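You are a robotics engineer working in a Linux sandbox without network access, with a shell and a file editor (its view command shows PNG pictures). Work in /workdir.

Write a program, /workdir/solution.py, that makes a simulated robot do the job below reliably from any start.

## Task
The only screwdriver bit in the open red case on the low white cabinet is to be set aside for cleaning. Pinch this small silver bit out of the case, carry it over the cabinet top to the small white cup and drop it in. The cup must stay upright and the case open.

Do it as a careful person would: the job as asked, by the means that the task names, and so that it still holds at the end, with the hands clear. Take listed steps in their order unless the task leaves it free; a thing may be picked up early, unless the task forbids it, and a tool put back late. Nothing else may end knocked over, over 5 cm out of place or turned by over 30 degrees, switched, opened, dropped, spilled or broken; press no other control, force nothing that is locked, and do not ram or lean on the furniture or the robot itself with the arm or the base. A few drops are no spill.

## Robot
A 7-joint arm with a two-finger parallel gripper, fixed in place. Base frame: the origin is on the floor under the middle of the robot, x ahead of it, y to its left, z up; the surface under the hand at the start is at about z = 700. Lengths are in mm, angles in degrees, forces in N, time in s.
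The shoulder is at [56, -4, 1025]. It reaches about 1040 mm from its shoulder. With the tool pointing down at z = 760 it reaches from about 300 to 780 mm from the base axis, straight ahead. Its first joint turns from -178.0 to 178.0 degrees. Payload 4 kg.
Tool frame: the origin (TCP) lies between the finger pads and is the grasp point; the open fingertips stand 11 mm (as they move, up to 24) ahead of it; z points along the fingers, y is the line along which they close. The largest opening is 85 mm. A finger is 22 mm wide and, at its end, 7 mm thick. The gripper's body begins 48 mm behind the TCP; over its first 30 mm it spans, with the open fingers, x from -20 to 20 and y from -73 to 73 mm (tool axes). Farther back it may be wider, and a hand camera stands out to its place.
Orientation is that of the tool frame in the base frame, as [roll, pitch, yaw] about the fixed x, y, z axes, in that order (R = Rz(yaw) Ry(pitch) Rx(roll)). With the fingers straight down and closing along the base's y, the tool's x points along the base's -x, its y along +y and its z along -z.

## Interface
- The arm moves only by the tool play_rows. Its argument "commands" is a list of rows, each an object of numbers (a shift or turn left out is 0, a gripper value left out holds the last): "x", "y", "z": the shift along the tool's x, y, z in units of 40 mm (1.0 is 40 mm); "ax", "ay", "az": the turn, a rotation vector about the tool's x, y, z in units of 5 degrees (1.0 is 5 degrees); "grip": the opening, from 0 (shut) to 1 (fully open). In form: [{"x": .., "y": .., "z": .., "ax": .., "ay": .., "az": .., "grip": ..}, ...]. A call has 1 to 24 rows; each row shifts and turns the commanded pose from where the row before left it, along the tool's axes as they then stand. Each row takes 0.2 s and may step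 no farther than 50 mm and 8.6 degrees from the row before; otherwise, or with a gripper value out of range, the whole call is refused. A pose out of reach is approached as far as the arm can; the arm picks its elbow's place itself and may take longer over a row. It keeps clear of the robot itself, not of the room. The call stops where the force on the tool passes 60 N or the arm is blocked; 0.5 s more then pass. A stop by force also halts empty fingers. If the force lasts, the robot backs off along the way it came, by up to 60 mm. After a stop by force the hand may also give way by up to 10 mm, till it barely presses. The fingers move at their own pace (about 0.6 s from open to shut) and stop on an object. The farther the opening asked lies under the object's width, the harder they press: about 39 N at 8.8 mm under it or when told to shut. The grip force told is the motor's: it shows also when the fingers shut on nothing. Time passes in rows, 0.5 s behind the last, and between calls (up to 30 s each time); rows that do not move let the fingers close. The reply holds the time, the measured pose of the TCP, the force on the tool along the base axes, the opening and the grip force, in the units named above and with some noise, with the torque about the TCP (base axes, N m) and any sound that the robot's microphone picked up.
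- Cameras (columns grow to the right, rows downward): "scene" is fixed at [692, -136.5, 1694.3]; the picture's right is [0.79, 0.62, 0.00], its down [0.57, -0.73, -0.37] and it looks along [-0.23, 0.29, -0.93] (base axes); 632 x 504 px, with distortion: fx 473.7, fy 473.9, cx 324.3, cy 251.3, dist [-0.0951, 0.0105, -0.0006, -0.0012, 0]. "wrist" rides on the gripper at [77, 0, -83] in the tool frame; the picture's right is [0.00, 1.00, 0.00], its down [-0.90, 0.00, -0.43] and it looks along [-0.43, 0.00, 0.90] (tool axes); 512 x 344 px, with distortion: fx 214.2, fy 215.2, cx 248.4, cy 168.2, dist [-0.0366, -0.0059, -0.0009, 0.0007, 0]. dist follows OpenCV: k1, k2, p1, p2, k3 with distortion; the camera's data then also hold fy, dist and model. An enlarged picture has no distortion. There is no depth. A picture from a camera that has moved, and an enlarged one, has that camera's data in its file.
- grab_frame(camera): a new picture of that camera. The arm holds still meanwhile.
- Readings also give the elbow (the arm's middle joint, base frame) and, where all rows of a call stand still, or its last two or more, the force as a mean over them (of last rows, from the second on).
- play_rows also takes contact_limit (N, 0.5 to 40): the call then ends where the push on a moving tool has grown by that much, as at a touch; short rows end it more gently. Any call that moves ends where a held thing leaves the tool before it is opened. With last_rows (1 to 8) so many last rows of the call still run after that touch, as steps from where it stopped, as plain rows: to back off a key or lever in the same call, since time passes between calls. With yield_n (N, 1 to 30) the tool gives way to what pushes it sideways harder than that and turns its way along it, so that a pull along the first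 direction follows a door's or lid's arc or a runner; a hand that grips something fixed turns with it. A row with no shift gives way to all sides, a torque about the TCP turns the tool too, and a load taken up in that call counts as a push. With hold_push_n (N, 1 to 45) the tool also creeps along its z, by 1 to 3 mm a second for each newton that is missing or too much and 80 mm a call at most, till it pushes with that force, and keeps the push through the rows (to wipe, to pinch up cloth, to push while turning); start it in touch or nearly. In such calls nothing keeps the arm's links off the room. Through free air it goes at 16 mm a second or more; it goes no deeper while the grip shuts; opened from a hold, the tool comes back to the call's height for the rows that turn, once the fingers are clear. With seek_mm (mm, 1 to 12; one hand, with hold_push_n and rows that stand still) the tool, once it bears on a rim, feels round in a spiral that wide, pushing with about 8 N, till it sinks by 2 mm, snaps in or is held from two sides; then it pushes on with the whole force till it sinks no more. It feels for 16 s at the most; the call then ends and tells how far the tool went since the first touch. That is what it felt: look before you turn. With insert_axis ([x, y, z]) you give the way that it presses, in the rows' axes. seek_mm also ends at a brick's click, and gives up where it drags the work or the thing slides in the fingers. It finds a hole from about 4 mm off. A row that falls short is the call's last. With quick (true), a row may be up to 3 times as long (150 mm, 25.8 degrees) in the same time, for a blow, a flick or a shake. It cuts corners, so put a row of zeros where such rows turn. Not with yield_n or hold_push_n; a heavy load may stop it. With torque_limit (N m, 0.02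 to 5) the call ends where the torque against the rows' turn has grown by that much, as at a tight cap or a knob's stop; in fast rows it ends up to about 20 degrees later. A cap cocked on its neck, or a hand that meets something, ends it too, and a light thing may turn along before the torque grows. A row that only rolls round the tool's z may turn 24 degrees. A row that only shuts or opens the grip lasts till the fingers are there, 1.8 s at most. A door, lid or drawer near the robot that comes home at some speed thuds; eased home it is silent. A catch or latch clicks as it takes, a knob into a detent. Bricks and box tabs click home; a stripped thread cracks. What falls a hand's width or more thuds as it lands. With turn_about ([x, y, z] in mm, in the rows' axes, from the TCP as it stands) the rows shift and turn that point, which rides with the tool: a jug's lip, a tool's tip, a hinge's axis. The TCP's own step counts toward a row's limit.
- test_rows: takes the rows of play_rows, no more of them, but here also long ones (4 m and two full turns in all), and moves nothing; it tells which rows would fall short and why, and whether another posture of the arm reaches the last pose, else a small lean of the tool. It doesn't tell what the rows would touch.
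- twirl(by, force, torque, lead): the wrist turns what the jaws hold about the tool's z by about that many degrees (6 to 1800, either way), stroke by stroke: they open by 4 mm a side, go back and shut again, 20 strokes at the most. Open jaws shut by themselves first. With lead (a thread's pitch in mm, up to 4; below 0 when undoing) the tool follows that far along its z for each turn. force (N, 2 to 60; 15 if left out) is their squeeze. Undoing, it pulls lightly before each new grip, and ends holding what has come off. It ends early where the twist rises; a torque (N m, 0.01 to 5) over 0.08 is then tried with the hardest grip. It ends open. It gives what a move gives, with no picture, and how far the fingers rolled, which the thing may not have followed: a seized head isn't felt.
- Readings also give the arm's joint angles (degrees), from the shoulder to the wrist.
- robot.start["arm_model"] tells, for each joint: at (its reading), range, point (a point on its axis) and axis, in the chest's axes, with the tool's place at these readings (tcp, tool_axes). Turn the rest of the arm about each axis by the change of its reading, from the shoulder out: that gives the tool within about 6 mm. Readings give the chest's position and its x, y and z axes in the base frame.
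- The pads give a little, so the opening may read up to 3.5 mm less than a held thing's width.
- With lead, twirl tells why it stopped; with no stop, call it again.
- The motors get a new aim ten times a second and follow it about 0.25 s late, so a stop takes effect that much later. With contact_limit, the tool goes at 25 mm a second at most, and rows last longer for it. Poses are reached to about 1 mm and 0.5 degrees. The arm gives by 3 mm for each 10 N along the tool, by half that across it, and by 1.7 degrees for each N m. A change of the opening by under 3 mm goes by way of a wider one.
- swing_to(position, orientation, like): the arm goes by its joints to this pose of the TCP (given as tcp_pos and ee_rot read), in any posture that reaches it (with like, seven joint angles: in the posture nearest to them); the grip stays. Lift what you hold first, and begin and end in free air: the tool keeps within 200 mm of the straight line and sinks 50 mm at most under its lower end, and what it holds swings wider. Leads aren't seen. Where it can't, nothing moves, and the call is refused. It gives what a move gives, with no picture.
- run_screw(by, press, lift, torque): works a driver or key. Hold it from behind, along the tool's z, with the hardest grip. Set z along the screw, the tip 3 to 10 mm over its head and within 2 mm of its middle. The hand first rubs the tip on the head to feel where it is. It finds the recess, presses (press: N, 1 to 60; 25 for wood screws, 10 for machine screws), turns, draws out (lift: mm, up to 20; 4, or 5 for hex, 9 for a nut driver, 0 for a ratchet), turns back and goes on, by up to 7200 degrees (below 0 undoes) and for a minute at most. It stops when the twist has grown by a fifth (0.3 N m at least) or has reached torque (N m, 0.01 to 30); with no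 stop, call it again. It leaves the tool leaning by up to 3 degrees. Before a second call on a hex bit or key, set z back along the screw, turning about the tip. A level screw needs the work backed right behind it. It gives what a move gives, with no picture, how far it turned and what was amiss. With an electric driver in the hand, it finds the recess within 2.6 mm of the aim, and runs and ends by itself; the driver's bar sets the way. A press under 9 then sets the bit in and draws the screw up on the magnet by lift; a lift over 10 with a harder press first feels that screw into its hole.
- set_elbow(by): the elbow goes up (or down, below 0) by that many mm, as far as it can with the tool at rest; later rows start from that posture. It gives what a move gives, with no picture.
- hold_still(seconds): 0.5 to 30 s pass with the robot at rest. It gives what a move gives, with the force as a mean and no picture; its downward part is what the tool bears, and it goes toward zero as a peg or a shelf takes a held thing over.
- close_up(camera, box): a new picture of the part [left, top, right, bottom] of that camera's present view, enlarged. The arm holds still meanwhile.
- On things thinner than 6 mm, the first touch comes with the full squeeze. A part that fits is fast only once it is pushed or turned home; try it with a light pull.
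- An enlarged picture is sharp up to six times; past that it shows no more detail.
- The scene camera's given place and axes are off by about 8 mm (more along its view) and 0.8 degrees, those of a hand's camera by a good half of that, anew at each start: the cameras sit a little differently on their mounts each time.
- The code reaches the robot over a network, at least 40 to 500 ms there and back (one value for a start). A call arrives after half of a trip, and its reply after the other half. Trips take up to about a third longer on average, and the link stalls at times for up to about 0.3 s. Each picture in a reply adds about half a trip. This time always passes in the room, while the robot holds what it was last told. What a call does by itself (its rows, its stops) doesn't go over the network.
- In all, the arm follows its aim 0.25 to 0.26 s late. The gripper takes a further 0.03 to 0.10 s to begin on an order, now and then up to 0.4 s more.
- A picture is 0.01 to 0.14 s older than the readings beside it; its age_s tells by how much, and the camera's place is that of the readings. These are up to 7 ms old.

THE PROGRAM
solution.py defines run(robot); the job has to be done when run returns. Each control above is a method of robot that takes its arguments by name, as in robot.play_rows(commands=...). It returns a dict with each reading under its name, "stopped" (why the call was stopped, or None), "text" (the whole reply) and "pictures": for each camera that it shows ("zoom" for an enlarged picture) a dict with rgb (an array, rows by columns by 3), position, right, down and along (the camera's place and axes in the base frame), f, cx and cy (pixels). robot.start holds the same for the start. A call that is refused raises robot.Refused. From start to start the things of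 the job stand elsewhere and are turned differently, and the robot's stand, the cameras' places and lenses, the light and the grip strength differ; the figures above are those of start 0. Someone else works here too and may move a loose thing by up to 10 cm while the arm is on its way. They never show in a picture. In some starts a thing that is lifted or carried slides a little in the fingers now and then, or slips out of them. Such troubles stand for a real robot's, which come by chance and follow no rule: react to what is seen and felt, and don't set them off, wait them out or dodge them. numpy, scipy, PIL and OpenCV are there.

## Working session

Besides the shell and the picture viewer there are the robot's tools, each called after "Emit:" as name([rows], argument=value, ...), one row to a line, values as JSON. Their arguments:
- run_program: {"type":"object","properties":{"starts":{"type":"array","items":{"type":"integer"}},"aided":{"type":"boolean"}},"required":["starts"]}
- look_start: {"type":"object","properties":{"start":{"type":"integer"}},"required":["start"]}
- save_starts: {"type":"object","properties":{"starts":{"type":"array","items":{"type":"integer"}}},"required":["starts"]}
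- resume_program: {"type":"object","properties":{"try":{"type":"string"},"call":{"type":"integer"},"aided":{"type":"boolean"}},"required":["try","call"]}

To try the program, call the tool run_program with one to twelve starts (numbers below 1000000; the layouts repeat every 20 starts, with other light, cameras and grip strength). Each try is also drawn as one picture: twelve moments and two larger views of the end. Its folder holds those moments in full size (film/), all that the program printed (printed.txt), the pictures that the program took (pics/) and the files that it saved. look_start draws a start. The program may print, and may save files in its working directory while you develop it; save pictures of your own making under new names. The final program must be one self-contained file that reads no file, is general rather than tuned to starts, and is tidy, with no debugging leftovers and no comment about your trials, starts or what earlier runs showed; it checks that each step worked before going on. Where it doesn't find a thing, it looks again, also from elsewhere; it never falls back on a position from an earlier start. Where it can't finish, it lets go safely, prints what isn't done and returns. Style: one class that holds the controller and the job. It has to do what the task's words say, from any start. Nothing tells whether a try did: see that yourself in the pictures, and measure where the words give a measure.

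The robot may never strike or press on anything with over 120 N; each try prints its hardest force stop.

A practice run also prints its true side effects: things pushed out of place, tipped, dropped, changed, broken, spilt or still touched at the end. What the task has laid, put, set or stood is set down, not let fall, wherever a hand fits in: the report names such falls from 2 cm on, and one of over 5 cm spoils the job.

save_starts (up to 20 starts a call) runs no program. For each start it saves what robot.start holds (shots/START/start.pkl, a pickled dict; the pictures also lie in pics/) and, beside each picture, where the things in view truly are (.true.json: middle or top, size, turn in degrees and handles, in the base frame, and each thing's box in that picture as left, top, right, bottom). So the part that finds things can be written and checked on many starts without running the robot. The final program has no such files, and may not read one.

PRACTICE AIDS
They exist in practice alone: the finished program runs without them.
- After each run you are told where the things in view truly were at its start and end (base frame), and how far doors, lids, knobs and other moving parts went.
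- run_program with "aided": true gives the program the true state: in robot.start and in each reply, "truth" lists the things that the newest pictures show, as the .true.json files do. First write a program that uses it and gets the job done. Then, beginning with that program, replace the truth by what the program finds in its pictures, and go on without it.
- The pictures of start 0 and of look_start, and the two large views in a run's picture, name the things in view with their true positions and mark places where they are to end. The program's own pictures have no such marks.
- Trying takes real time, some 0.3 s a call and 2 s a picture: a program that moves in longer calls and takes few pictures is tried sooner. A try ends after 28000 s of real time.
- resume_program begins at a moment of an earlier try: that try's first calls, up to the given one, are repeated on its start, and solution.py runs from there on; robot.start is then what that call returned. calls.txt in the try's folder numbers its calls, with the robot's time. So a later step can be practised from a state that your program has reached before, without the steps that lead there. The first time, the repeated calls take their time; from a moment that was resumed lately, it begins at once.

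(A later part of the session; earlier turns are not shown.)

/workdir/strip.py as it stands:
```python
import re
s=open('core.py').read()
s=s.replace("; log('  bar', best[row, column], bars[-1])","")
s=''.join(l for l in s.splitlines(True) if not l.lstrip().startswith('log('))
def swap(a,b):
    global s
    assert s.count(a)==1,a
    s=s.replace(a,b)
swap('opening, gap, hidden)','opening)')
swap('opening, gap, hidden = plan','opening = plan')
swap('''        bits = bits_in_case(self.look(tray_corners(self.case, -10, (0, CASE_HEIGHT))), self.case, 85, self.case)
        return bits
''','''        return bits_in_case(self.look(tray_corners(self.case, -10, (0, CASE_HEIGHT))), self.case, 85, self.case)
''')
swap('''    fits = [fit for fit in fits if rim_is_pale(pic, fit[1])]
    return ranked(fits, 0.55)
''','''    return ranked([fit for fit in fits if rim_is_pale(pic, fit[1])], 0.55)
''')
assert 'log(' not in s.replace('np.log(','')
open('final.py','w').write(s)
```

```bash
cd /workdir && cp core.py core_v4.py && python3 strip.py && cp final.py solution.py && python3 -c "import solution" && awk 'length>120' solution.py | wc -l && (python3 -m pyflakes solution.py 2>&1 | head); wc -l solution.py; grep -n -i -E "log\(|debug|trial|start [0-9]|pickle|open\(|truth" solution.py; sed -n 485,820p solution.py
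```

```text
0
python3.13: No module named pyflakes
822 solution.py
235:    return np.log(colours.mean(2, dtype=np.float32) + 10)
264:    light = blur(np.log(colours + 10), 1.2)
        for slack, shift, offset in product((14, 8), (0, -5, 5, -10, 10), (0, -0.3, 0.3)):
            opening = span + slack
            tips = (at_height(middle, floor + slopes @ (PAD_HALF, opening / 2 + 7))
                    + shift * heading(yaw) + offset * slack * heading(yaw + 90))
            gap = hand_clearance((obstacles - tips) @ axes + tip_ahead(opening) * UP, opening)
            cost = turn_cost + abs(shift - low_corner_shift) / 8 + 2 * abs(offset) - slack / 8
            if gap > -3:
                plans.append((2 * min(gap, 2) + 0.3 * min(gap, 4) - cost, (tips, yaw, opening)))
    return ranked(plans, -np.inf)


def plan_waypoint(bare, places, start, goal):
    """A place to pass, so that the way leads over the bare top, away from clutter, edges and the end of reach."""
    room = cv2.distanceTransform(bare.astype(np.uint8), cv2.DIST_L2, 5) * MAP_STEP
    stretch = np.linalg.norm(places - at_height(SHOULDER, TOP), axis=2) - EASY_REACH
    toll = np.clip(np.maximum(1 - room / 70, stretch / 350), 0.1, 1)

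    def cost(a, b):
        cells = (np.linspace(a[:2], b[:2], 50) - places[0, 0, :2]) / MAP_STEP
        return apart(a, b) * map_coordinates(toll, cells.T[::-1], order=0, cval=1).mean()

    choices = [place for place in places[::10, ::10][room[::10, ::10] > 40] if within_reach(place)]
    return min(choices or [start], key=lambda place: cost(start, place) + cost(place, goal))


def depth_in_cup(opening):
    """How far the TCP can go below the rim while the opened fingers stay clear of it."""
    lip = np.array([(CUP_RADIUS - 3) * heading(a) for a in range(0, 360, 5)])
    return max(depth for depth in range(-30, 10, 2) if hand_clearance(lip - depth * UP, opening) > 4.5)


# ---------------------------------------------------------------- the controller and the job

class BitToCup:
    """Drives the arm and does the job."""

    def __init__(self, robot):
        self.robot, self.reading = robot, robot.start
        self.camera_shift = np.zeros(3)
        self.case = self.cup = self.taken_from = self.left_at = None
        self.map = level_grid(MAP_CENTRE, MAP_HALF, MAP_STEP)
        self.bare = np.zeros(self.map.shape[:2], bool)
        self.clutter = np.zeros((0, 3))

    # The arm.

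    @property
    def tcp(self):
        return tool_frame(self.reading)[0]

    @property
    def holding(self):
        return self.reading["grasp_force"] > 10 and self.reading["grip_width"] > 2

    def posture(self):
        """The tool's present yaw and lean."""
        tcp, axes = tool_frame(self.reading)
        pivot = np.cross(axes[:, 2], UP)
        lean = np.degrees(np.arccos(np.clip(-axes[2, 2], -1, 1))) * pivot / max(np.linalg.norm(pivot), 1e-9)
        x, y, _ = Rotation.from_rotvec(-lean, degrees=True).apply(axes[:, 0])
        return bearing(tcp) + wrapped(np.degrees(np.arctan2(y, x)) - bearing(tcp)), lean

    def move(self, tcp, yaw, lean, step=30.0, **limits):
        """Goes straight to a pose and tells whether nothing stopped the arm."""
        start, goal = np.hstack([self.tcp, *self.posture()]), np.hstack([tcp, yaw, lean])
        count = 1 + int(max(np.linalg.norm((goal - start)[:3]) / step, np.linalg.norm((goal - start)[3:]) / 7))
        path = [(pose[:3], tool_axes(pose[3], pose[4:])) for pose in np.linspace(start, goal, count + 1)]
        rows = []
        for (place, axes), (next_place, next_axes) in zip(path, path[1:]):
            shift = (next_place - place) @ axes / 40
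            turn = Rotation.from_matrix(axes.T @ next_axes).as_rotvec(degrees=True) / 5
            rows.append(dict(zip(("x", "y", "z", "ax", "ay", "az"), map(float, (*shift, *turn)))))
        for first in range(0, count, 24):
            self.reading = self.robot.play_rows(commands=rows[first:first + 24], **limits)
            if self.reading["stopped"]:
                return False
        return True

    def feel(self, tcp, yaw, lean, step=5.0):
        """Goes gently to a pose and tells whether it got there without a touch."""
        return self.move(tcp, yaw, lean, step, contact_limit=TOUCH_FORCE)

    def rise(self, height=CARRY_HEIGHT):
        """Draws the fingers back along their own line and tells whether they got that high."""
        tcp, axes = tool_frame(self.reading)
        if tcp[2] < height - 10:
            self.move(tcp + axes[:, 2] * (height - tcp[2]) / axes[2, 2], *self.posture(), step=20.0)
        return self.tcp[2] > height - 10

    def travel(self, tcp, yaw, lean):
        """Goes above all that stands on the top, then gently down to a low pose; tells whether it got there."""
        axis = tool_axes(yaw, lean)[:, 2]
        descent = max((tcp[2] - CARRY_HEIGHT) / axis[2], 0)
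        arrived = self.rise() and self.move(tcp - descent * axis, yaw, lean)
        return arrived and (descent < 10 or self.feel(tcp, yaw, lean))

    def touch_down(self, tcp, yaw, lean):
        """Lowers the fingertips onto the surface and tells whether they met it at this pose."""
        axis = tool_axes(yaw, lean)[:, 2]
        touched = not (self.feel(tcp - 28 * axis, yaw, lean) and self.feel(tcp - 3 * axis, yaw, lean, 4.0)
                       and self.feel(tcp + 6 * axis, yaw, lean, 1.0))
        return touched and self.tcp[2] < tcp[2] + 3.5

    def grip(self, opening):
        self.reading = self.robot.play_rows(commands=[{"grip": float(opening / FULL_OPENING)}])

    # The cameras.

    def look(self, area=None):
        """A picture of the hand camera; an enlarged one of the area, if its corners are given."""
        tcp, axes = tool_frame(self.reading)
        if area is None:
            pic = self.robot.grab_frame(camera="wrist")["pictures"]["wrist"]
        else:
            first_tcp, first_axes = tool_frame(self.robot.start)
            first = self.robot.start["pictures"]["wrist"]
            pixels = project(first, first_tcp + (area - tcp) @ axes @ first_axes.T)
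            size = np.array(first["rgb"].shape[1::-1])
            box = np.hstack([np.clip(pixels.min(0), 0, size - 40), np.clip(pixels.max(0), 40, size)])
            pic = self.robot.close_up(camera="wrist", box=box.astype(int).tolist())["pictures"]["zoom"]
        return dict(pic, position=pic["position"] + self.camera_shift @ camera_axes(pic),
                    hand=finger_bodies(tcp, axes, self.reading["grip_width"]))

    def calibrate(self):
        """Finds how the hand camera sits on its mount and tells whether that worked."""
        shots = []
        for opening in (FULL_OPENING, PINCH_OPENING):
            self.grip(opening)
            tcp, axes = tool_frame(self.reading)
            pads = box_corners((PAD_HALF, 0, tip_ahead(opening) - 18), (10, opening / 2 + 20, 28))
            shots.append((self.look(tcp + pads @ axes.T), tcp, axes, self.reading["grip_width"]))
        score, shift = fit_camera_shift(shots)
        if score > 0.6:
            self.camera_shift += shift
        return score > 0.6

    # Finding things.

    def confirm(self, find, place, height, turn):
        """Looks down at a place, then from higher up and another side; gives the thing near it, or None."""
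        for lift, swivel in ((0, 0), (80, -50)):
            self.travel(*viewing_pose(place, height + lift, turn + swivel))
            found = find(self.look(), place, NEARBY)
            if found:
                return found[0]
        return None

    def guesses(self, find, known):
        """Places where a thing may be: the known ones, then what both cameras show from high lookouts."""
        yield from known
        for angle, distance in LOOKOUTS:
            place = SHOULDER + distance * heading(angle)
            self.travel(*viewing_pose(place, SURVEY_HEIGHT, WRIST_TURNS[0]))
            seen = find(self.look(), place, 300)
            yield from seen + find_in_scene(find, self.robot.grab_frame(camera="scene"))

    def seek(self, name, find, known, height, turn=WRIST_TURNS[0]):
        """The first guess that a look from close above confirms."""
        tried = []
        for guess in self.guesses(find, known):
            if within_reach(guess) and all(apart(guess, other) > 50 for other in tried):
                tried.append(guess)
                found = self.confirm(find, guess, height, turn)
                if found is not None:
                    return found
        raise RuntimeError(f"the {name} was not found")

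    def seek_cup(self, known):
        self.cup = self.seek("upright cup", find_cups, known, LOOK_HEIGHT + 30)

    def survey(self):
        """Maps the bare top between the case and the cup."""
        middle = at_height((self.case + self.cup) / 2, TOP)
        self.travel(*viewing_pose(middle, SURVEY_HEIGHT, WRIST_TURNS[0]))
        self.bare |= bare_top(self.look(), np.linalg.norm(self.map - middle, axis=2) < 200)

    def over_top(self, place):
        """Whether the place lies within the outline of all that is known to be on the top."""
        known = np.vstack([self.map[self.bare], cup_points(self.cup), tray_corners(self.case, 0, [0])])
        outline = cv2.convexHull(known[:, :2].astype(np.float32))
        return cv2.pointPolygonTest(outline, tuple(place[:2]), False) > 0

    def bits_around(self, centre, half):
        """The bits that an enlarged picture shows in the case and on the top."""
        pic = self.look(box_corners(at_height(centre, TOP + 5), (half, half, 0)))
        hidden = [cup_points(self.cup), tray_corners(self.case, 0, (0, CASE_HEIGHT)), lid_points(self.case, 2)]
        bits = bits_in_case(pic, centre, half, self.case) + bits_on_top(pic, centre, half, hidden)
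        return [bit for bit in bits if self.over_top(bit[0]) and within_reach(bit[0])]

    def search_top(self, place, turn):
        """Looks down at a place, notes the bare top and the clutter there, and gives the bits around it."""
        self.travel(*viewing_pose(place, LOOK_HEIGHT, turn))
        pic = self.look()
        self.bare |= bare_top(pic, self.bare)
        colours, seen, places = plane_view(pic, at_height(place, TOP + 8), NEARBY + 30, MAP_STEP)
        self.clutter = places[clutter(colours, seen, MAP_STEP)] + 5 * UP
        return self.bits_around(place, NEARBY)

    def search_case(self, turn):
        """Finds the case anew and gives the bits in it."""
        expected, self.case = self.case, self.seek("open case", find_cases, [self.case], LOOK_HEIGHT, turn)
        if apart(self.case, expected) > 40 or self.tcp[2] > LOOK_HEIGHT + 30:
            self.travel(*viewing_pose(self.case, LOOK_HEIGHT, turn))
        return bits_in_case(self.look(tray_corners(self.case, -10, (0, CASE_HEIGHT))), self.case, 85, self.case)

    def sightings(self):
        """What looks like the bit, from one view after another: where it left the fingers, in the case, beside it."""
        for turn, offset in SEARCH_VIEWS:
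            if self.left_at is not None:
                yield from self.search_top(self.left_at + offset, turn)
            yield from self.search_case(turn)[:1] or self.search_top(self.case + offset, turn)

    def rim_near(self, least, within):
        """Follows the rim from close by and tells whether the cup still stands under the hand."""
        score, cup = fit_rim(self.look(), self.cup)
        if score < least or apart(cup, self.cup) > within:
            return False
        self.cup = cup
        return True

    def bit_is_in_cup(self):
        """Looks straight down into the cup, from several sides if need be."""
        for turn in WRIST_TURNS:
            yaw = bearing(self.cup) + turn
            self.travel(*pointing_pose(at_height(self.cup, CARRY_HEIGHT + 10) - 55 * heading(yaw), 0, yaw))
            if not self.rim_near(0.6, 20):
                self.seek_cup([self.cup])
            elif bit_in_cup(self.look(box_corners(self.cup - 55 * UP, (40, 40, 15))), self.cup):
                return True
        return False

    # The steps of the job.

    def swing_to_lookout(self, angle, distance):
        """Swings the arm, elbow up, to a lookout and tells whether it got there."""
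        tcp, yaw, lean = viewing_pose(SHOULDER + distance * heading(angle), SURVEY_HEIGHT, WRIST_TURNS[0])
        angles = Rotation.from_matrix(tool_axes(yaw, lean)).as_euler("xyz", degrees=True)
        try:
            self.reading = self.robot.swing_to(position=tcp.tolist(), orientation=angles.tolist(),
                                               like=[angle, 50, 0, 45, 0, 80, WRIST_TURNS[0]])
        except self.robot.Refused:
            return False
        return not self.reading["stopped"]

    def begin(self):
        """Brings the arm over the top, measures the hand camera and finds the cup and the case."""
        cups, cases = (find_in_scene(find, self.robot.start) for find in (find_cups, find_cases))
        if not any(self.swing_to_lookout(*lookout) and self.calibrate() for lookout in LOOKOUTS[:3]):
            raise RuntimeError("the hand camera could not be set up over the top")
        self.seek_cup(cups)
        self.case = cases[0] if cases else self.seek("open case", find_cases, [], LOOK_HEIGHT)
        self.survey()

    def pinch(self, middle, direction):
        """Closes in on the bit, pinches and lifts it, and tells whether it was in the fingers."""
        floor = CASE_FLOOR if in_tray(self.case, middle) else TOP
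        obstacles = np.vstack([wall_points(self.case), lid_points(self.case, 20), cup_points(self.cup), self.clutter])
        plans = plan_pinch(middle, direction, floor, obstacles, self.posture()[0])
        if not plans:
            return False
        tips, yaw, opening = plans[0]
        tcp, yaw, lean = pointing_pose(tips, tip_ahead(opening), yaw)
        self.grip(opening)
        if not self.travel(tcp - HOVER * tool_axes(yaw, lean)[:, 2], yaw, lean):
            return False
        shifts = [place - middle for place, _ in self.bits_around(middle, 42) if apart(place, middle) < 6]
        if not shifts:
            return False
        if not self.touch_down(tcp + shifts[0], yaw, lean):
            return False
        self.taken_from = self.tcp, yaw, lean
        self.grip(0)
        if all(abs(self.reading["grip_width"] - size) > 2 for size in (BIT_WIDTH, BIT_LENGTH)):
            self.grip(opening)
            return False
        self.rise()
        return True

    def carry_into_cup(self):
        """Carries the bit over the top and tells whether it hangs in the cup's mouth."""
        depth = depth_in_cup(self.reading["grip_width"] + RELEASE_SLACK)
        waypoint = at_height(plan_waypoint(self.bare, self.map, self.tcp, self.cup), CARRY_HEIGHT)
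        if self.holding:
            self.travel(*pointing_pose(waypoint, 0, bearing(waypoint) + WRIST_TURNS[0]))
        for _ in range(4):
            _, yaw, lean = pointing_pose(self.cup, -depth, bearing(self.cup) + WRIST_TURNS[0])
            axis = tool_axes(yaw, lean)[:, 2]
            if (self.holding and self.travel(self.cup - 70 * axis, yaw, lean) and self.rim_near(0.55, 20)
                    and self.feel(self.cup - 40 * axis, yaw, lean) and self.rim_near(0.55, 8)
                    and self.feel(self.cup + depth * axis, yaw, lean) and self.rim_near(0.35, 8)):
                return self.holding
            if not self.holding:
                return False
            cup = self.confirm(find_cups, self.cup, LOOK_HEIGHT + 30, WRIST_TURNS[0])
            if cup is None:
                return False
            self.cup = cup
        return False

    def release(self):
        self.grip(self.reading["grip_width"] + RELEASE_SLACK)

    def put_back(self):
        """Sets the bit down where it was taken from."""
        tcp, yaw, lean = self.taken_from
        if self.travel(tcp - HOVER * tool_axes(yaw, lean)[:, 2], yaw, lean):
            self.touch_down(tcp, yaw, lean)
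        self.release()

    def do_job(self):
        self.begin()
        for _ in range(ATTEMPTS):
            if not any(self.pinch(*bit) for bit in self.sightings()):
                raise RuntimeError("no bit was found that the fingers could reach")
            if self.carry_into_cup():
                self.release()
            elif self.holding:
                self.put_back()
            self.left_at = self.tcp
            if apart(self.left_at, self.cup) < 2 * CUP_RADIUS and self.bit_is_in_cup():
                return
            self.seek_cup([self.cup])
        raise RuntimeError(f"{ATTEMPTS} attempts failed")

    def run(self):
        try:
            self.do_job()
            print("Done: the bit lies in the cup.")
        except (RuntimeError, self.robot.Refused) as trouble:
            print(f"Not done: the bit is not known to be in the cup ({trouble}).")
        if self.holding:
            self.put_back()
        self.rise(LOOK_HEIGHT + 30)
        self.grip(FULL_OPENING)
```

Emit:
run_program(starts=[300,301,302,303,304,305,306,307,308,309,310,311])

```text
start 300: the program ran to its end; ended at 57 s after 35 calls; force stops 0; side effects: none; picture: runs/018_start300/film.png
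truly, at the start (base frame, mm): driver bit middle [809.0, -37.0, 707.0], turned -124.0 degrees; small white cup middle [410.0, 266.0, 739.0], turned 106.0 degrees; power brick middle [453.0, 117.0, 715.0], turned -135.0 degrees; coiled cable middle [677.0, 6.0, 708.0]
truly, at the end (base frame, mm): driver bit middle [407.0, 266.0, 711.0], turned -78.0 degrees; small white cup middle [410.0, 266.0, 739.0], turned 106.0 degrees; power brick middle [453.0, 117.0, 715.0], turned -135.0 degrees; coiled cable middle [677.0, 6.0, 708.0]
truly, parts that move: bit case lid turns from 0 (shut) to 120 (open) degrees: 120 at the start, 120 to 120 on the way, 120 at the end
Done: the bit lies in the cup.

start 301: the program ran to its end; ended at 61 s after 35 calls; force stops 0; side effects: none; picture: runs/018_start301/film.png
truly, at the start (base frame, mm): driver bit middle [809.0, -37.0, 707.0], turned -124.0 degrees; small white cup middle [642.0, 204.0, 739.0], turned 109.0 degrees; power brick middle [453.0, 117.0, 715.0], turned -135.0 degrees
truly, at the end (base frame, mm): driver bit middle [635.0, 199.0, 711.0], turned 168.0 degrees; small white cup middle [642.0, 204.0, 739.0], turned 109.0 degrees; coiled cable middle [677.0, 6.0, 708.0]; bit case middle [841.0, -5.0, 710.0], turned -135.0 degrees; power brick middle [453.0, 117.0, 715.0], turned -135.0 degrees; bit case lid middle [880.0, -44.0, 752.0], turned to 120.0 degrees (shut 0.0, open 120.0)
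truly, parts that move: bit case lid turns from 0 (shut) to 120 (open) degrees: 120 at the start, 120 to 120 on the way, 120 at the end
Done: the bit lies in the cup.

start 302: the program ran to its end; ended at 51 s after 35 calls; force stops 0; side effects: none; picture: runs/018_start302/film.png
truly, at the start (base frame, mm): driver bit middle [739.0, -37.0, 707.0], turned -124.0 degrees; small white cup middle [575.0, 235.0, 739.0], turned 160.0 degrees; power brick middle [382.0, 117.0, 715.0], turned -135.0 degrees
truly, at the end (base frame, mm): driver bit middle [577.0, 235.0, 711.0], turned -96.0 degrees; small white cup middle [575.0, 235.0, 739.0], turned 160.0 degrees; coiled cable middle [606.0, 6.0, 708.0]; power brick middle [382.0, 117.0, 715.0], turned -135.0 degrees; bit case middle [768.0, -6.0, 710.0], turned -135.0 degrees; bit case lid middle [808.0, -46.0, 752.0], turned to 120.0 degrees (shut 0.0, open 120.0)
truly, parts that move: bit case lid turns from 0 (shut) to 120 (open) degrees: 120 at the start, 120 to 120 on the way, 120 at the end
Done: the bit lies in the cup.

start 303: the program ran to its end; ended at 56 s after 35 calls; force stops 0; side effects: none; picture: runs/018_start303/film.png
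truly, at the start (base frame, mm): driver bit middle [739.0, -37.0, 707.0], turned -124.0 degrees; small white cup middle [558.0, 271.0, 739.0], turned -33.0 degrees; power brick middle [382.0, 117.0, 715.0], turned -135.0 degrees
truly, at the end (base frame, mm): driver bit middle [557.0, 271.0, 711.0], turned -97.0 degrees; small white cup middle [558.0, 271.0, 739.0], turned -33.0 degrees; coiled cable middle [606.0, 6.0, 708.0]; power brick middle [382.0, 117.0, 715.0], turned -135.0 degrees; bit case middle [771.0, -3.0, 710.0], turned -135.0 degrees; bit case lid middle [810.0, -43.0, 752.0], turned to 120.0 degrees (shut 0.0, open 120.0)
truly, parts that move: bit case lid turns from 0 (shut) to 120 (open) degrees: 120 at the start, 120 to 120 on the way, 120 at the end
Done: the bit lies in the cup.

start 304: the program ran to its end; ended at 70 s after 35 calls; force stops 0; side effects: none; picture: runs/018_start304/film.png
truly, at the start (base frame, mm): driver bit middle [739.0, -37.0, 707.0], turned -124.0 degrees; small white cup middle [517.0, 472.0, 739.0], turned 109.0 degrees; power brick middle [382.0, 117.0, 715.0], turned -135.0 degrees; coiled cable middle [606.0, 6.0, 708.0]
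truly, at the end (base frame, mm): driver bit middle [518.0, 472.0, 711.0], turned -74.0 degrees; small white cup middle [517.0, 472.0, 739.0], turned 109.0 degrees
truly, parts that move: bit case lid turns from 0 (shut) to 120 (open) degrees: 120 at the start, 120 to 120 on the way, 120 at the end
Done: the bit lies in the cup.

start 305: the program ran to its end; ended at 73 s after 35 calls; force stops 0; side effects: none; picture: runs/018_start305/film.png
truly, at the start (base frame, mm): driver bit middle [774.0, -72.0, 707.0], turned -124.0 degrees; small white cup middle [460.0, 164.0, 739.0], turned 48.0 degrees
truly, at the end (base frame, mm): driver bit middle [462.0, 165.0, 711.0], turned -108.0 degrees; small white cup middle [460.0, 164.0, 739.0], turned 48.0 degrees; power brick middle [417.0, 81.0, 715.0], turned -135.0 degrees; coiled cable middle [642.0, -29.0, 708.0]; bit case middle [804.0, -41.0, 710.0], turned -135.0 degrees; thin lead middle [479.0, -91.0, 582.0]; bit case lid middle [843.0, -81.0, 752.0], turned to 120.0 degrees (shut 0.0, open 120.0); drive cable middle [542.0, -152.0, 608.0]
truly, parts that move: bit case lid turns from 0 (shut) to 120 (open) degrees: 120 at the start, 120 to 120 on the way, 120 at the end
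Done: the bit lies in the cup.

start 306: the program ran to its end; ended at 59 s after 35 calls; force stops 0; side effects: none; picture: runs/018_start306/film.png
truly, at the start (base frame, mm): driver bit middle [739.0, -37.0, 707.0], turned -124.0 degrees; small white cup middle [588.0, 262.0, 739.0], turned -124.0 degrees; coiled cable middle [606.0, 6.0, 708.0]; power brick middle [382.0, 117.0, 715.0], turned -135.0 degrees; bit case lid middle [807.0, -46.0, 752.0], turned to 120.0 degrees (shut 0.0, open 120.0); bit case middle [768.0, -7.0, 710.0], turned -135.0 degrees; drive cable middle [507.0, -117.0, 608.0]
truly, at the end (base frame, mm): driver bit middle [590.0, 264.0, 711.0], turned -94.0 degrees; small white cup middle [588.0, 262.0, 739.0], turned -124.0 degrees; coiled cable middle [606.0, 6.0, 708.0]; power brick middle [382.0, 117.0, 715.0], turned -135.0 degrees; bit case middle [769.0, -5.0, 710.0], turned -135.0 degrees; bit case lid middle [809.0, -44.0, 752.0], turned to 120.0 degrees (shut 0.0, open 120.0)
truly, parts that move: bit case lid turns from 0 (shut) to 120 (open) degrees: 120 at the start, 120 to 120 on the way, 120 at the end
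Done: the bit lies in the cup.

start 307: the program ran to its end; ended at 69 s after 35 calls; force stops 0; side effects: none; picture: runs/018_start307/film.png
truly, at the start (base frame, mm): driver bit middle [774.0, -1.0, 707.0], turned -124.0 degrees; small white cup middle [531.0, 374.0, 739.0], turned 40.0 degrees; drive cable middle [542.0, -81.0, 608.0]; coiled cable middle [642.0, 41.0, 708.0]
truly, at the end (base frame, mm): driver bit middle [531.0, 375.0, 711.0], turned -82.0 degrees; small white cup middle [531.0, 374.0, 739.0], turned 40.0 degrees; power brick middle [417.0, 152.0, 715.0], turned -135.0 degrees; coiled cable middle [642.0, 41.0, 708.0]
truly, parts that move: bit case lid turns from 0 (shut) to 120 (open) degrees: 120 at the start, 120 to 120 on the way, 120 at the end
Done: the bit lies in the cup.

start 308: the program ran to its end; ended at 52 s after 35 calls; force stops 0; side effects: none; picture: runs/018_start308/film.png
truly, at the start (base frame, mm): driver bit middle [739.0, -37.0, 707.0], turned -124.0 degrees; small white cup middle [533.0, 272.0, 739.0], turned 79.0 degrees; power brick middle [382.0, 117.0, 715.0], turned -135.0 degrees; coiled cable middle [606.0, 6.0, 708.0]
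truly, at the end (base frame, mm): driver bit middle [536.0, 271.0, 711.0], turned -89.0 degrees; small white cup middle [533.0, 272.0, 739.0], turned 79.0 degrees; power brick middle [382.0, 117.0, 715.0], turned -135.0 degrees; coiled cable middle [606.0, 6.0, 708.0]; bit case middle [767.0, -7.0, 710.0], turned -135.0 degrees; bit case lid middle [807.0, -47.0, 752.0], turned to 120.0 degrees (shut 0.0, open 120.0)
truly, parts that move: bit case lid turns from 0 (shut) to 120 (open) degrees: 120 at the start, 120 to 120 on the way, 120 at the end
Done: the bit lies in the cup.

start 309: the program ran to its end; ended at 54 s after 35 calls; force stops 0; side effects: none; picture: runs/018_start309/film.png
truly, at the start (base frame, mm): driver bit middle [739.0, -37.0, 707.0], turned -124.0 degrees; small white cup middle [596.0, 271.0, 739.0], turned 126.0 degrees; power brick middle [382.0, 117.0, 715.0], turned -135.0 degrees; coiled cable middle [606.0, 6.0, 708.0]
truly, at the end (base frame, mm): driver bit middle [597.0, 271.0, 711.0], turned -94.0 degrees; small white cup middle [596.0, 271.0, 739.0], turned 126.0 degrees; coiled cable middle [606.0, 6.0, 708.0]; bit case middle [769.0, -6.0, 710.0], turned -135.0 degrees; power brick middle [382.0, 117.0, 715.0], turned -135.0 degrees; bit case lid middle [809.0, -45.0, 752.0], turned to 120.0 degrees (shut 0.0, open 120.0)
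truly, parts that move: bit case lid turns from 0 (shut) to 120 (open) degrees: 120 at the start, 120 to 120 on the way, 120 at the end
Done: the bit lies in the cup.

start 310: the program ran to its end; ended at 64 s after 35 calls; force stops 0; side effects: none; picture: runs/018_start310/film.png
truly, at the start (base frame, mm): driver bit middle [739.0, -37.0, 707.0], turned -124.0 degrees; small white cup middle [525.0, 231.0, 739.0], turned 97.0 degrees; coiled cable middle [606.0, 6.0, 708.0]; power brick middle [382.0, 117.0, 715.0], turned -135.0 degrees; drive cable middle [507.0, -117.0, 608.0]; bit case lid middle [807.0, -46.0, 752.0], turned to 120.0 degrees (shut 0.0, open 120.0); bit case middle [768.0, -7.0, 710.0], turned -135.0 degrees; thin lead middle [443.0, -56.0, 582.0]
truly, at the end (base frame, mm): driver bit middle [527.0, 232.0, 711.0], turned -94.0 degrees; small white cup middle [525.0, 231.0, 739.0], turned 97.0 degrees; power brick middle [382.0, 117.0, 715.0], turned -135.0 degrees; coiled cable middle [606.0, 6.0, 708.0]; bit case middle [767.0, -7.0, 710.0], turned -135.0 degrees; bit case lid middle [807.0, -47.0, 752.0], turned to 120.0 degrees (shut 0.0, open 120.0)
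truly, parts that move: bit case lid turns from 0 (shut) to 120 (open) degrees: 120 at the start, 120 to 120 on the way, 120 at the end
Done: the bit lies in the cup.

start 311: the program ran to its end; ended at 57 s after 35 calls; force stops 0; side effects: none; picture: runs/018_start311/film.png
truly, at the start (base frame, mm): driver bit middle [774.0, -1.0, 707.0], turned -124.0 degrees; small white cup middle [638.0, 287.0, 739.0], turned 42.0 degrees; power brick middle [417.0, 152.0, 715.0], turned -135.0 degrees
truly, at the end (base frame, mm): driver bit middle [640.0, 286.0, 711.0], turned -15.0 degrees; small white cup middle [638.0, 287.0, 739.0], turned 42.0 degrees; coiled cable middle [642.0, 41.0, 708.0]; bit case middle [804.0, 28.0, 710.0], turned -135.0 degrees; power brick middle [417.0, 152.0, 715.0], turned -135.0 degrees; bit case lid middle [843.0, -11.0, 752.0], turned to 120.0 degrees (shut 0.0, open 120.0)
truly, parts that move: bit case lid turns from 0 (shut) to 120 (open) degrees: 120 at the start, 120 to 120 on the way, 120 at the end
Done: the bit lies in the cup.
```

Emit:
run_program(starts=[312,313,314,315,316,317,318,319,48271,391604,777777,905312])

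```text
start 312: the program ran to its end; ended at 55 s after 35 calls; force stops 0; side effects: none; picture: runs/019_start312/film.png
truly, at the start (base frame, mm): driver bit middle [774.0, -1.0, 707.0], turned -124.0 degrees; small white cup middle [511.0, 326.0, 739.0], turned -1.0 degrees; power brick middle [417.0, 152.0, 715.0], turned -135.0 degrees
truly, at the end (base frame, mm): driver bit middle [515.0, 329.0, 711.0], turned -84.0 degrees; small white cup middle [511.0, 326.0, 739.0], turned -1.0 degrees; power brick middle [417.0, 152.0, 715.0], turned -135.0 degrees; coiled cable middle [642.0, 41.0, 708.0]; bit case middle [804.0, 29.0, 710.0], turned -135.0 degrees
truly, parts that move: bit case lid turns from 0 (shut) to 120 (open) degrees: 120 at the start, 120 to 120 on the way, 120 at the end
Done: the bit lies in the cup.

start 313: the program ran to its end; ended at 54 s after 35 calls; force stops 0; side effects: none; picture: runs/019_start313/film.png
truly, at the start (base frame, mm): driver bit middle [739.0, -37.0, 707.0], turned -124.0 degrees; small white cup middle [416.0, 200.0, 739.0], turned -127.0 degrees; power brick middle [382.0, 117.0, 715.0], turned -135.0 degrees; coiled cable middle [606.0, 6.0, 708.0]
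truly, at the end (base frame, mm): driver bit middle [417.0, 202.0, 711.0], turned -84.0 degrees; small white cup middle [416.0, 200.0, 739.0], turned -127.0 degrees; power brick middle [382.0, 117.0, 715.0], turned -135.0 degrees; coiled cable middle [606.0, 6.0, 708.0]; bit case middle [768.0, -6.0, 710.0], turned -135.0 degrees; thin lead middle [443.0, -56.0, 582.0]; drive cable middle [507.0, -117.0, 608.0]; bit case lid middle [808.0, -46.0, 752.0], turned to 120.0 degrees (shut 0.0, open 120.0)
truly, parts that move: bit case lid turns from 0 (shut) to 120 (open) degrees: 120 at the start, 120 to 120 on the way, 120 at the end
Done: the bit lies in the cup.

start 314: the program ran to its end; ended at 59 s after 35 calls; force stops 0; side effects: none; picture: runs/019_start314/film.png
truly, at the start (base frame, mm): driver bit middle [774.0, -1.0, 707.0], turned -124.0 degrees; small white cup middle [600.0, 318.0, 739.0], turned 69.0 degrees; power brick middle [417.0, 152.0, 715.0], turned -135.0 degrees
truly, at the end (base frame, mm): driver bit middle [603.0, 318.0, 711.0], turned -87.0 degrees; small white cup middle [600.0, 318.0, 739.0], turned 69.0 degrees; coiled cable middle [642.0, 41.0, 708.0]; power brick middle [417.0, 152.0, 715.0], turned -135.0 degrees; bit case middle [804.0, 30.0, 710.0], turned -135.0 degrees; bit case lid middle [843.0, -10.0, 752.0], turned to 120.0 degrees (shut 0.0, open 120.0)
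truly, parts that move: bit case lid turns from 0 (shut) to 120 (open) degrees: 120 at the start, 120 to 120 on the way, 120 at the end
Done: the bit lies in the cup.

start 315: the program ran to its end; ended at 58 s after 35 calls; force stops 0; side effects: none; picture: runs/019_start315/film.png
truly, at the start (base frame, mm): driver bit middle [739.0, -37.0, 707.0], turned -124.0 degrees; small white cup middle [612.0, 497.0, 739.0], turned 163.0 degrees; power brick middle [382.0, 117.0, 715.0], turned -135.0 degrees; coiled cable middle [606.0, 6.0, 708.0]
truly, at the end (base frame, mm): driver bit middle [622.0, 494.0, 711.0], turned -107.0 degrees; small white cup middle [612.0, 497.0, 739.0], turned 163.0 degrees
truly, parts that move: bit case lid turns from 0 (shut) to 120 (open) degrees: 120 at the start, 120 to 120 on the way, 120 at the end
Done: the bit lies in the cup.

start 316: the program ran to its end; ended at 69 s after 35 calls; force stops 0; side effects: none; picture: runs/019_start316/film.png
truly, at the start (base frame, mm): driver bit middle [739.0, -37.0, 707.0], turned -124.0 degrees; small white cup middle [698.0, 434.0, 739.0], turned 92.0 degrees
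truly, at the end (base frame, mm): driver bit middle [702.0, 434.0, 720.0], turned -84.0 degrees; small white cup middle [698.0, 434.0, 739.0], turned 92.0 degrees
truly, parts that move: bit case lid turns from 0 (shut) to 120 (open) degrees: 120 at the start, 120 to 120 on the way, 120 at the end
Done: the bit lies in the cup.

start 317: the program ran to its end; ended at 66 s after 35 calls; force stops 0; side effects: none; picture: runs/019_start317/film.png
truly, at the start (base frame, mm): driver bit middle [774.0, -72.0, 707.0], turned -124.0 degrees; small white cup middle [597.0, 424.0, 739.0], turned -143.0 degrees; power brick middle [417.0, 81.0, 715.0], turned -135.0 degrees
truly, at the end (base frame, mm): driver bit middle [598.0, 426.0, 711.0], turned -80.0 degrees; small white cup middle [597.0, 424.0, 739.0], turned -143.0 degrees
truly, parts that move: bit case lid turns from 0 (shut) to 120 (open) degrees: 120 at the start, 120 to 120 on the way, 120 at the end
Done: the bit lies in the cup.

start 318: the program ran to its end; ended at 55 s after 35 calls; force stops 0; side effects: none; picture: runs/019_start318/film.png
truly, at the start (base frame, mm): driver bit middle [774.0, -1.0, 707.0], turned -124.0 degrees; small white cup middle [623.0, 414.0, 739.0], turned -118.0 degrees; power brick middle [417.0, 152.0, 715.0], turned -135.0 degrees; coiled cable middle [642.0, 41.0, 708.0]
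truly, at the end (base frame, mm): driver bit middle [625.0, 415.0, 711.0], turned -83.0 degrees; small white cup middle [623.0, 414.0, 739.0], turned -118.0 degrees; power brick middle [417.0, 152.0, 715.0], turned -135.0 degrees; coiled cable middle [642.0, 41.0, 708.0]
truly, parts that move: bit case lid turns from 0 (shut) to 120 (open) degrees: 120 at the start, 120 to 120 on the way, 120 at the end
Done: the bit lies in the cup.

start 319: the program ran to its end; ended at 48 s after 28 calls; force stops 0; side effects: none; picture: runs/019_start319/film.png
truly, at the start (base frame, mm): driver bit middle [739.0, -37.0, 707.0], turned -124.0 degrees; small white cup middle [406.0, 228.0, 739.0], turned -27.0 degrees; power brick middle [382.0, 117.0, 715.0], turned -135.0 degrees; coiled cable middle [606.0, 6.0, 708.0]; bit case middle [768.0, -7.0, 710.0], turned -135.0 degrees; bit case lid middle [807.0, -46.0, 752.0], turned to 120.0 degrees (shut 0.0, open 120.0)
truly, at the end (base frame, mm): driver bit middle [411.0, 233.0, 711.0], turned -38.0 degrees; small white cup middle [406.0, 228.0, 739.0], turned -27.0 degrees; power brick middle [382.0, 117.0, 715.0], turned -135.0 degrees; coiled cable middle [606.0, 6.0, 708.0]; bit case middle [768.0, -6.0, 710.0], turned -135.0 degrees; thin lead middle [443.0, -56.0, 582.0]
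truly, parts that move: bit case lid turns from 0 (shut) to 120 (open) degrees: 120 at the start, 120 to 120 on the way, 120 at the end
Done: the bit lies in the cup.

start 48271: the program ran to its end; ended at 59 s after 35 calls; force stops 0; side effects: none; picture: runs/019_start48271/film.png
truly, at the start (base frame, mm): driver bit middle [774.0, -1.0, 707.0], turned -124.0 degrees; small white cup middle [638.0, 287.0, 739.0], turned 42.0 degrees; coiled cable middle [642.0, 41.0, 708.0]; power brick middle [417.0, 152.0, 715.0], turned -135.0 degrees; bit case lid middle [843.0, -11.0, 752.0], turned to 120.0 degrees (shut 0.0, open 120.0); bit case middle [803.0, 29.0, 710.0], turned -135.0 degrees; drive cable middle [542.0, -81.0, 608.0]; thin lead middle [479.0, -20.0, 582.0]
truly, at the end (base frame, mm): driver bit middle [641.0, 288.0, 711.0], turned -92.0 degrees; small white cup middle [638.0, 287.0, 739.0], turned 42.0 degrees; coiled cable middle [642.0, 41.0, 708.0]; bit case middle [803.0, 29.0, 710.0], turned -135.0 degrees; power brick middle [417.0, 152.0, 715.0], turned -135.0 degrees; bit case lid middle [843.0, -11.0, 752.0], turned to 120.0 degrees (shut 0.0, open 120.0)
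truly, parts that move: bit case lid turns from 0 (shut) to 120 (open) degrees: 120 at the start, 120 to 120 on the way, 120 at the end
Done: the bit lies in the cup.

start 391604: the program ran to its end; ended at 62 s after 35 calls; force stops 0; side effects: none; picture: runs/019_start391604/film.png
truly, at the start (base frame, mm): driver bit middle [739.0, -37.0, 707.0], turned -124.0 degrees; small white cup middle [517.0, 472.0, 739.0], turned 109.0 degrees
truly, at the end (base frame, mm): driver bit middle [521.0, 463.0, 711.0], turned -50.0 degrees; small white cup middle [517.0, 472.0, 739.0], turned 109.0 degrees
truly, parts that move: bit case lid turns from 0 (shut) to 120 (open) degrees: 120 at the start, 120 to 120 on the way, 120 at the end
Done: the bit lies in the cup.

start 777777: the program ran to its end; ended at 62 s after 35 calls; force stops 0; side effects: none; picture: runs/019_start777777/film.png
truly, at the start (base frame, mm): driver bit middle [774.0, -72.0, 707.0], turned -124.0 degrees; small white cup middle [597.0, 424.0, 739.0], turned -143.0 degrees
truly, at the end (base frame, mm): driver bit middle [599.0, 425.0, 711.0], turned -81.0 degrees; small white cup middle [597.0, 424.0, 739.0], turned -143.0 degrees
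truly, parts that move: bit case lid turns from 0 (shut) to 120 (open) degrees: 120 at the start, 120 to 120 on the way, 120 at the end
Done: the bit lies in the cup.

start 905312: the program ran to its end; ended at 59 s after 35 calls; force stops 0; side effects: none; picture: runs/019_start905312/film.png
truly, at the start (base frame, mm): driver bit middle [774.0, -1.0, 707.0], turned -124.0 degrees; small white cup middle [511.0, 326.0, 739.0], turned -1.0 degrees; power brick middle [418.0, 152.0, 715.0], turned -135.0 degrees
truly, at the end (base frame, mm): driver bit middle [511.0, 328.0, 711.0], turned -89.0 degrees; small white cup middle [511.0, 326.0, 739.0], turned -1.0 degrees; power brick middle [418.0, 152.0, 715.0], turned -135.0 degrees; coiled cable middle [642.0, 41.0, 708.0]; bit case middle [804.0, 29.0, 710.0], turned -135.0 degrees
truly, parts that move: bit case lid turns from 0 (shut) to 120 (open) degrees: 120 at the start, 120 to 120 on the way, 120 at the end
Done: the bit lies in the cup.
```

View /workdir/runs/018_start303/film.png

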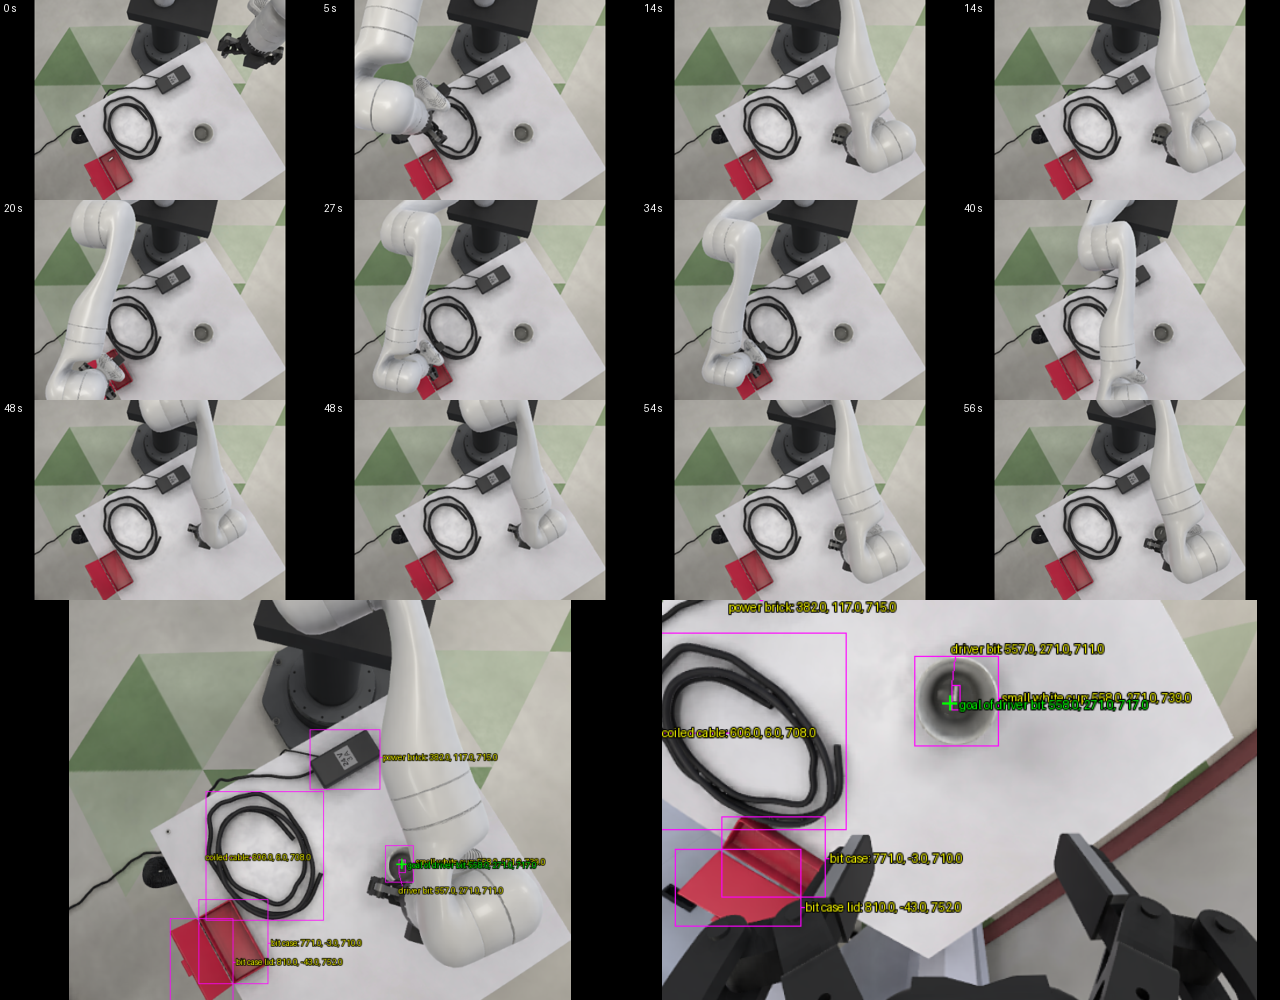

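```bash
cd /workdir && ls runs/019_start319 && echo && cut -c1-260 runs/019_start319/calls.txt && echo && cut -c1-200 runs/019_start318/calls.txt; grep -l -i -E "thud|left the|slip" runs/01[89]_*/calls.txt runs/01[89]_*/printed.txt
```

```text
calls.txt
film
film.png
pics
printed.txt
solution.py

1 4.0 s swing_to
2 4.8 s play_rows
3 4.9 s close_up
4 6.2 s play_rows
5 6.3 s close_up
6 13.8 s play_rows
7 13.9 s grab_frame
8 17.2 s play_rows
9 17.3 s grab_frame
10 20.0 s play_rows
11 20.1 s grab_frame
12 20.8 s close_up
13 22.5 s play_rows
14 23.8 s play_rows
15 27.2 s play_rows
16 27.3 s close_up
17 29.8 s play_rows
18 31.8 s play_rows
19 33.7 s play_rows
20 35.0 s play_rows
21 36.8 s play_rows
22 39.9 s play_rows
23 43.2 s play_rows
24 45.1 s play_rows
25 45.2 s grab_frame
26 45.5 s close_up
27 47.0 s play_rows
28 48.5 s play_rows

1 3.9 s swing_to
2 4.7 s play_rows
3 4.8 s close_up
4 6.1 s play_rows
5 6.2 s close_up
6 15.1 s play_rows
7 15.2 s grab_frame
8 18.2 s play_rows
9 18.3 s grab_frame
10 21.1 s play_rows
11 21.1 s grab_frame
12 21.8 s close_up
13 23.6 s play_rows
14 24.8 s play_rows
15 28.1 s play_rows
16 28.2 s close_up
17 30.7 s play_rows
18 32.8 s play_rows
19 34.7 s play_rows
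20 35.7 s play_rows
21 37.5 s play_rows
22 39.6 s play_rows
23 42.3 s play_rows
24 42.4 s grab_frame
25 44.6 s play_rows
26 44.7 s grab_frame
27 47.5 s play_rows
28 47.5 s grab_frame
29 48.7 s play_rows
30 50.2 s play_rows
31 51.2 s play_rows
32 51.3 s grab_frame
33 51.7 s close_up
34 53.3 s play_rows
35 54.8 s play_rows
```

View /workdir/runs/019_start319/film.png

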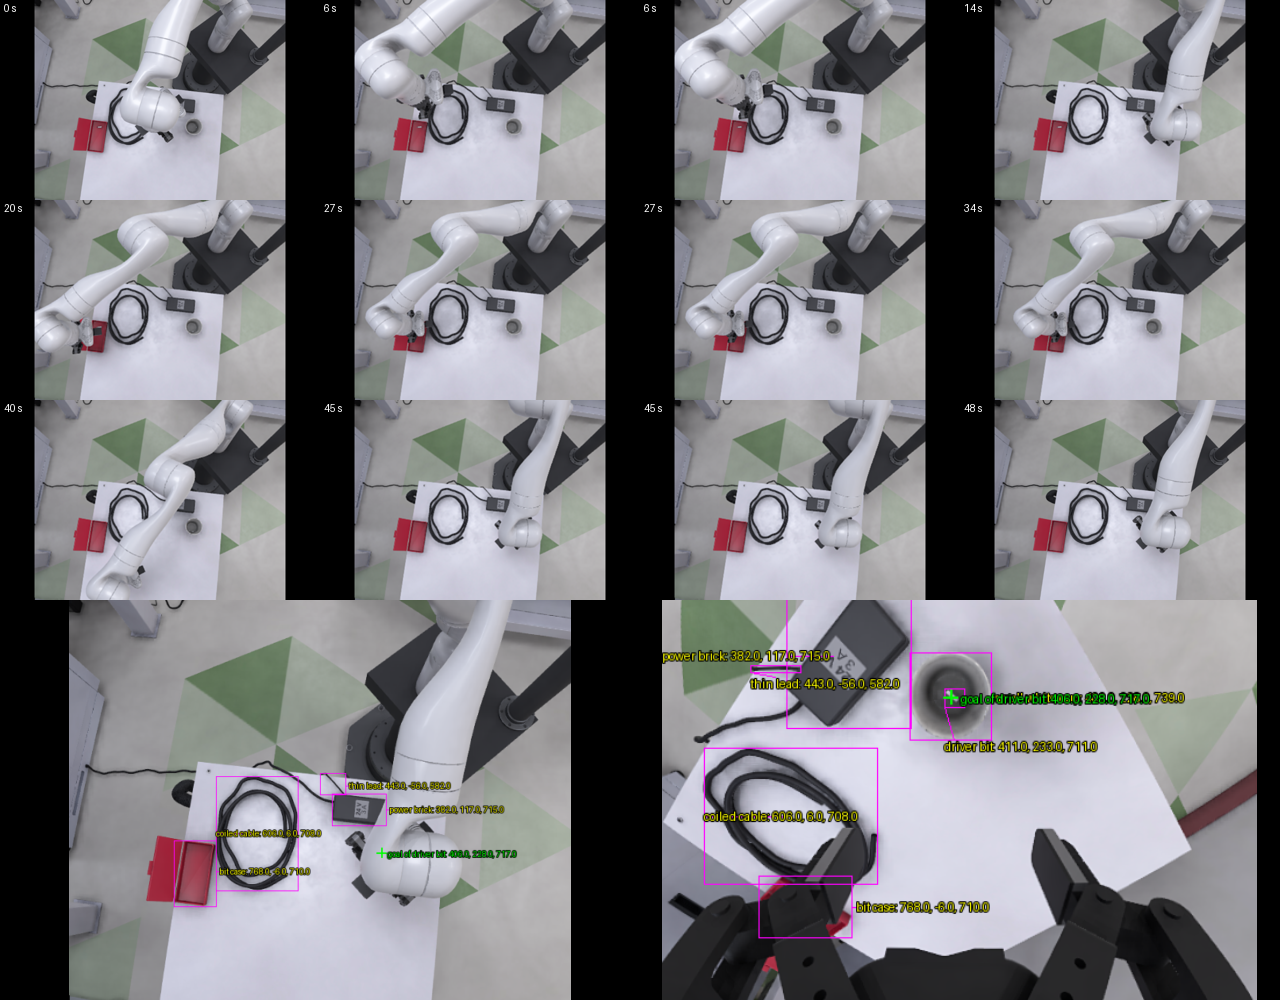

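View /workdir/runs/019_start316/film.png

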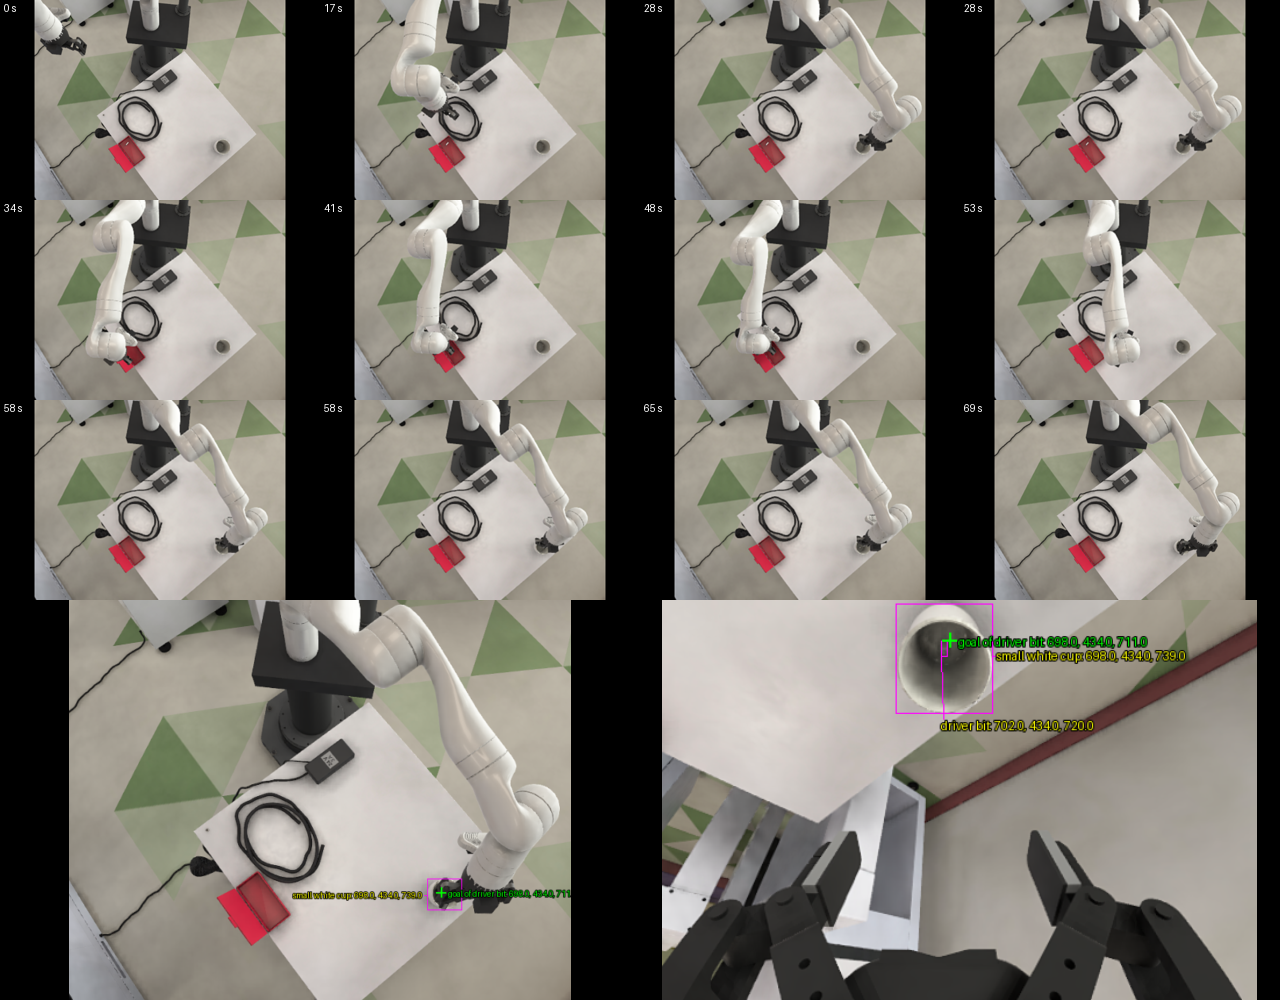

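```bash
cd /workdir && cp solution.py final_ok.py && cat > solution.py <<'EOF'
def run(robot):
    print(robot.start.get("text"))
    print("stopped:", robot.start.get("stopped"))
    print({k: v for k, v in robot.start.items() if k in ("tcp_pos", "grip_width", "grasp_force", "clock")})
    print([t for t in robot.start.get("truth", []) if t["name"] == "driver bit"])
EOF
ls runs/019_start319/pics
```

```text
000_scene.json
000_scene.png
000_wrist.json
000_wrist.png
003_zoom.json
003_zoom.png
006_zoom.json
006_zoom.png
009_wrist.json
009_wrist.png
011_wrist.json
011_wrist.png
014_wrist.json
014_wrist.png
015_zoom.json
015_zoom.png
020_zoom.json
020_zoom.png
032_wrist.json
032_wrist.png
033_zoom.json
033_zoom.png
```

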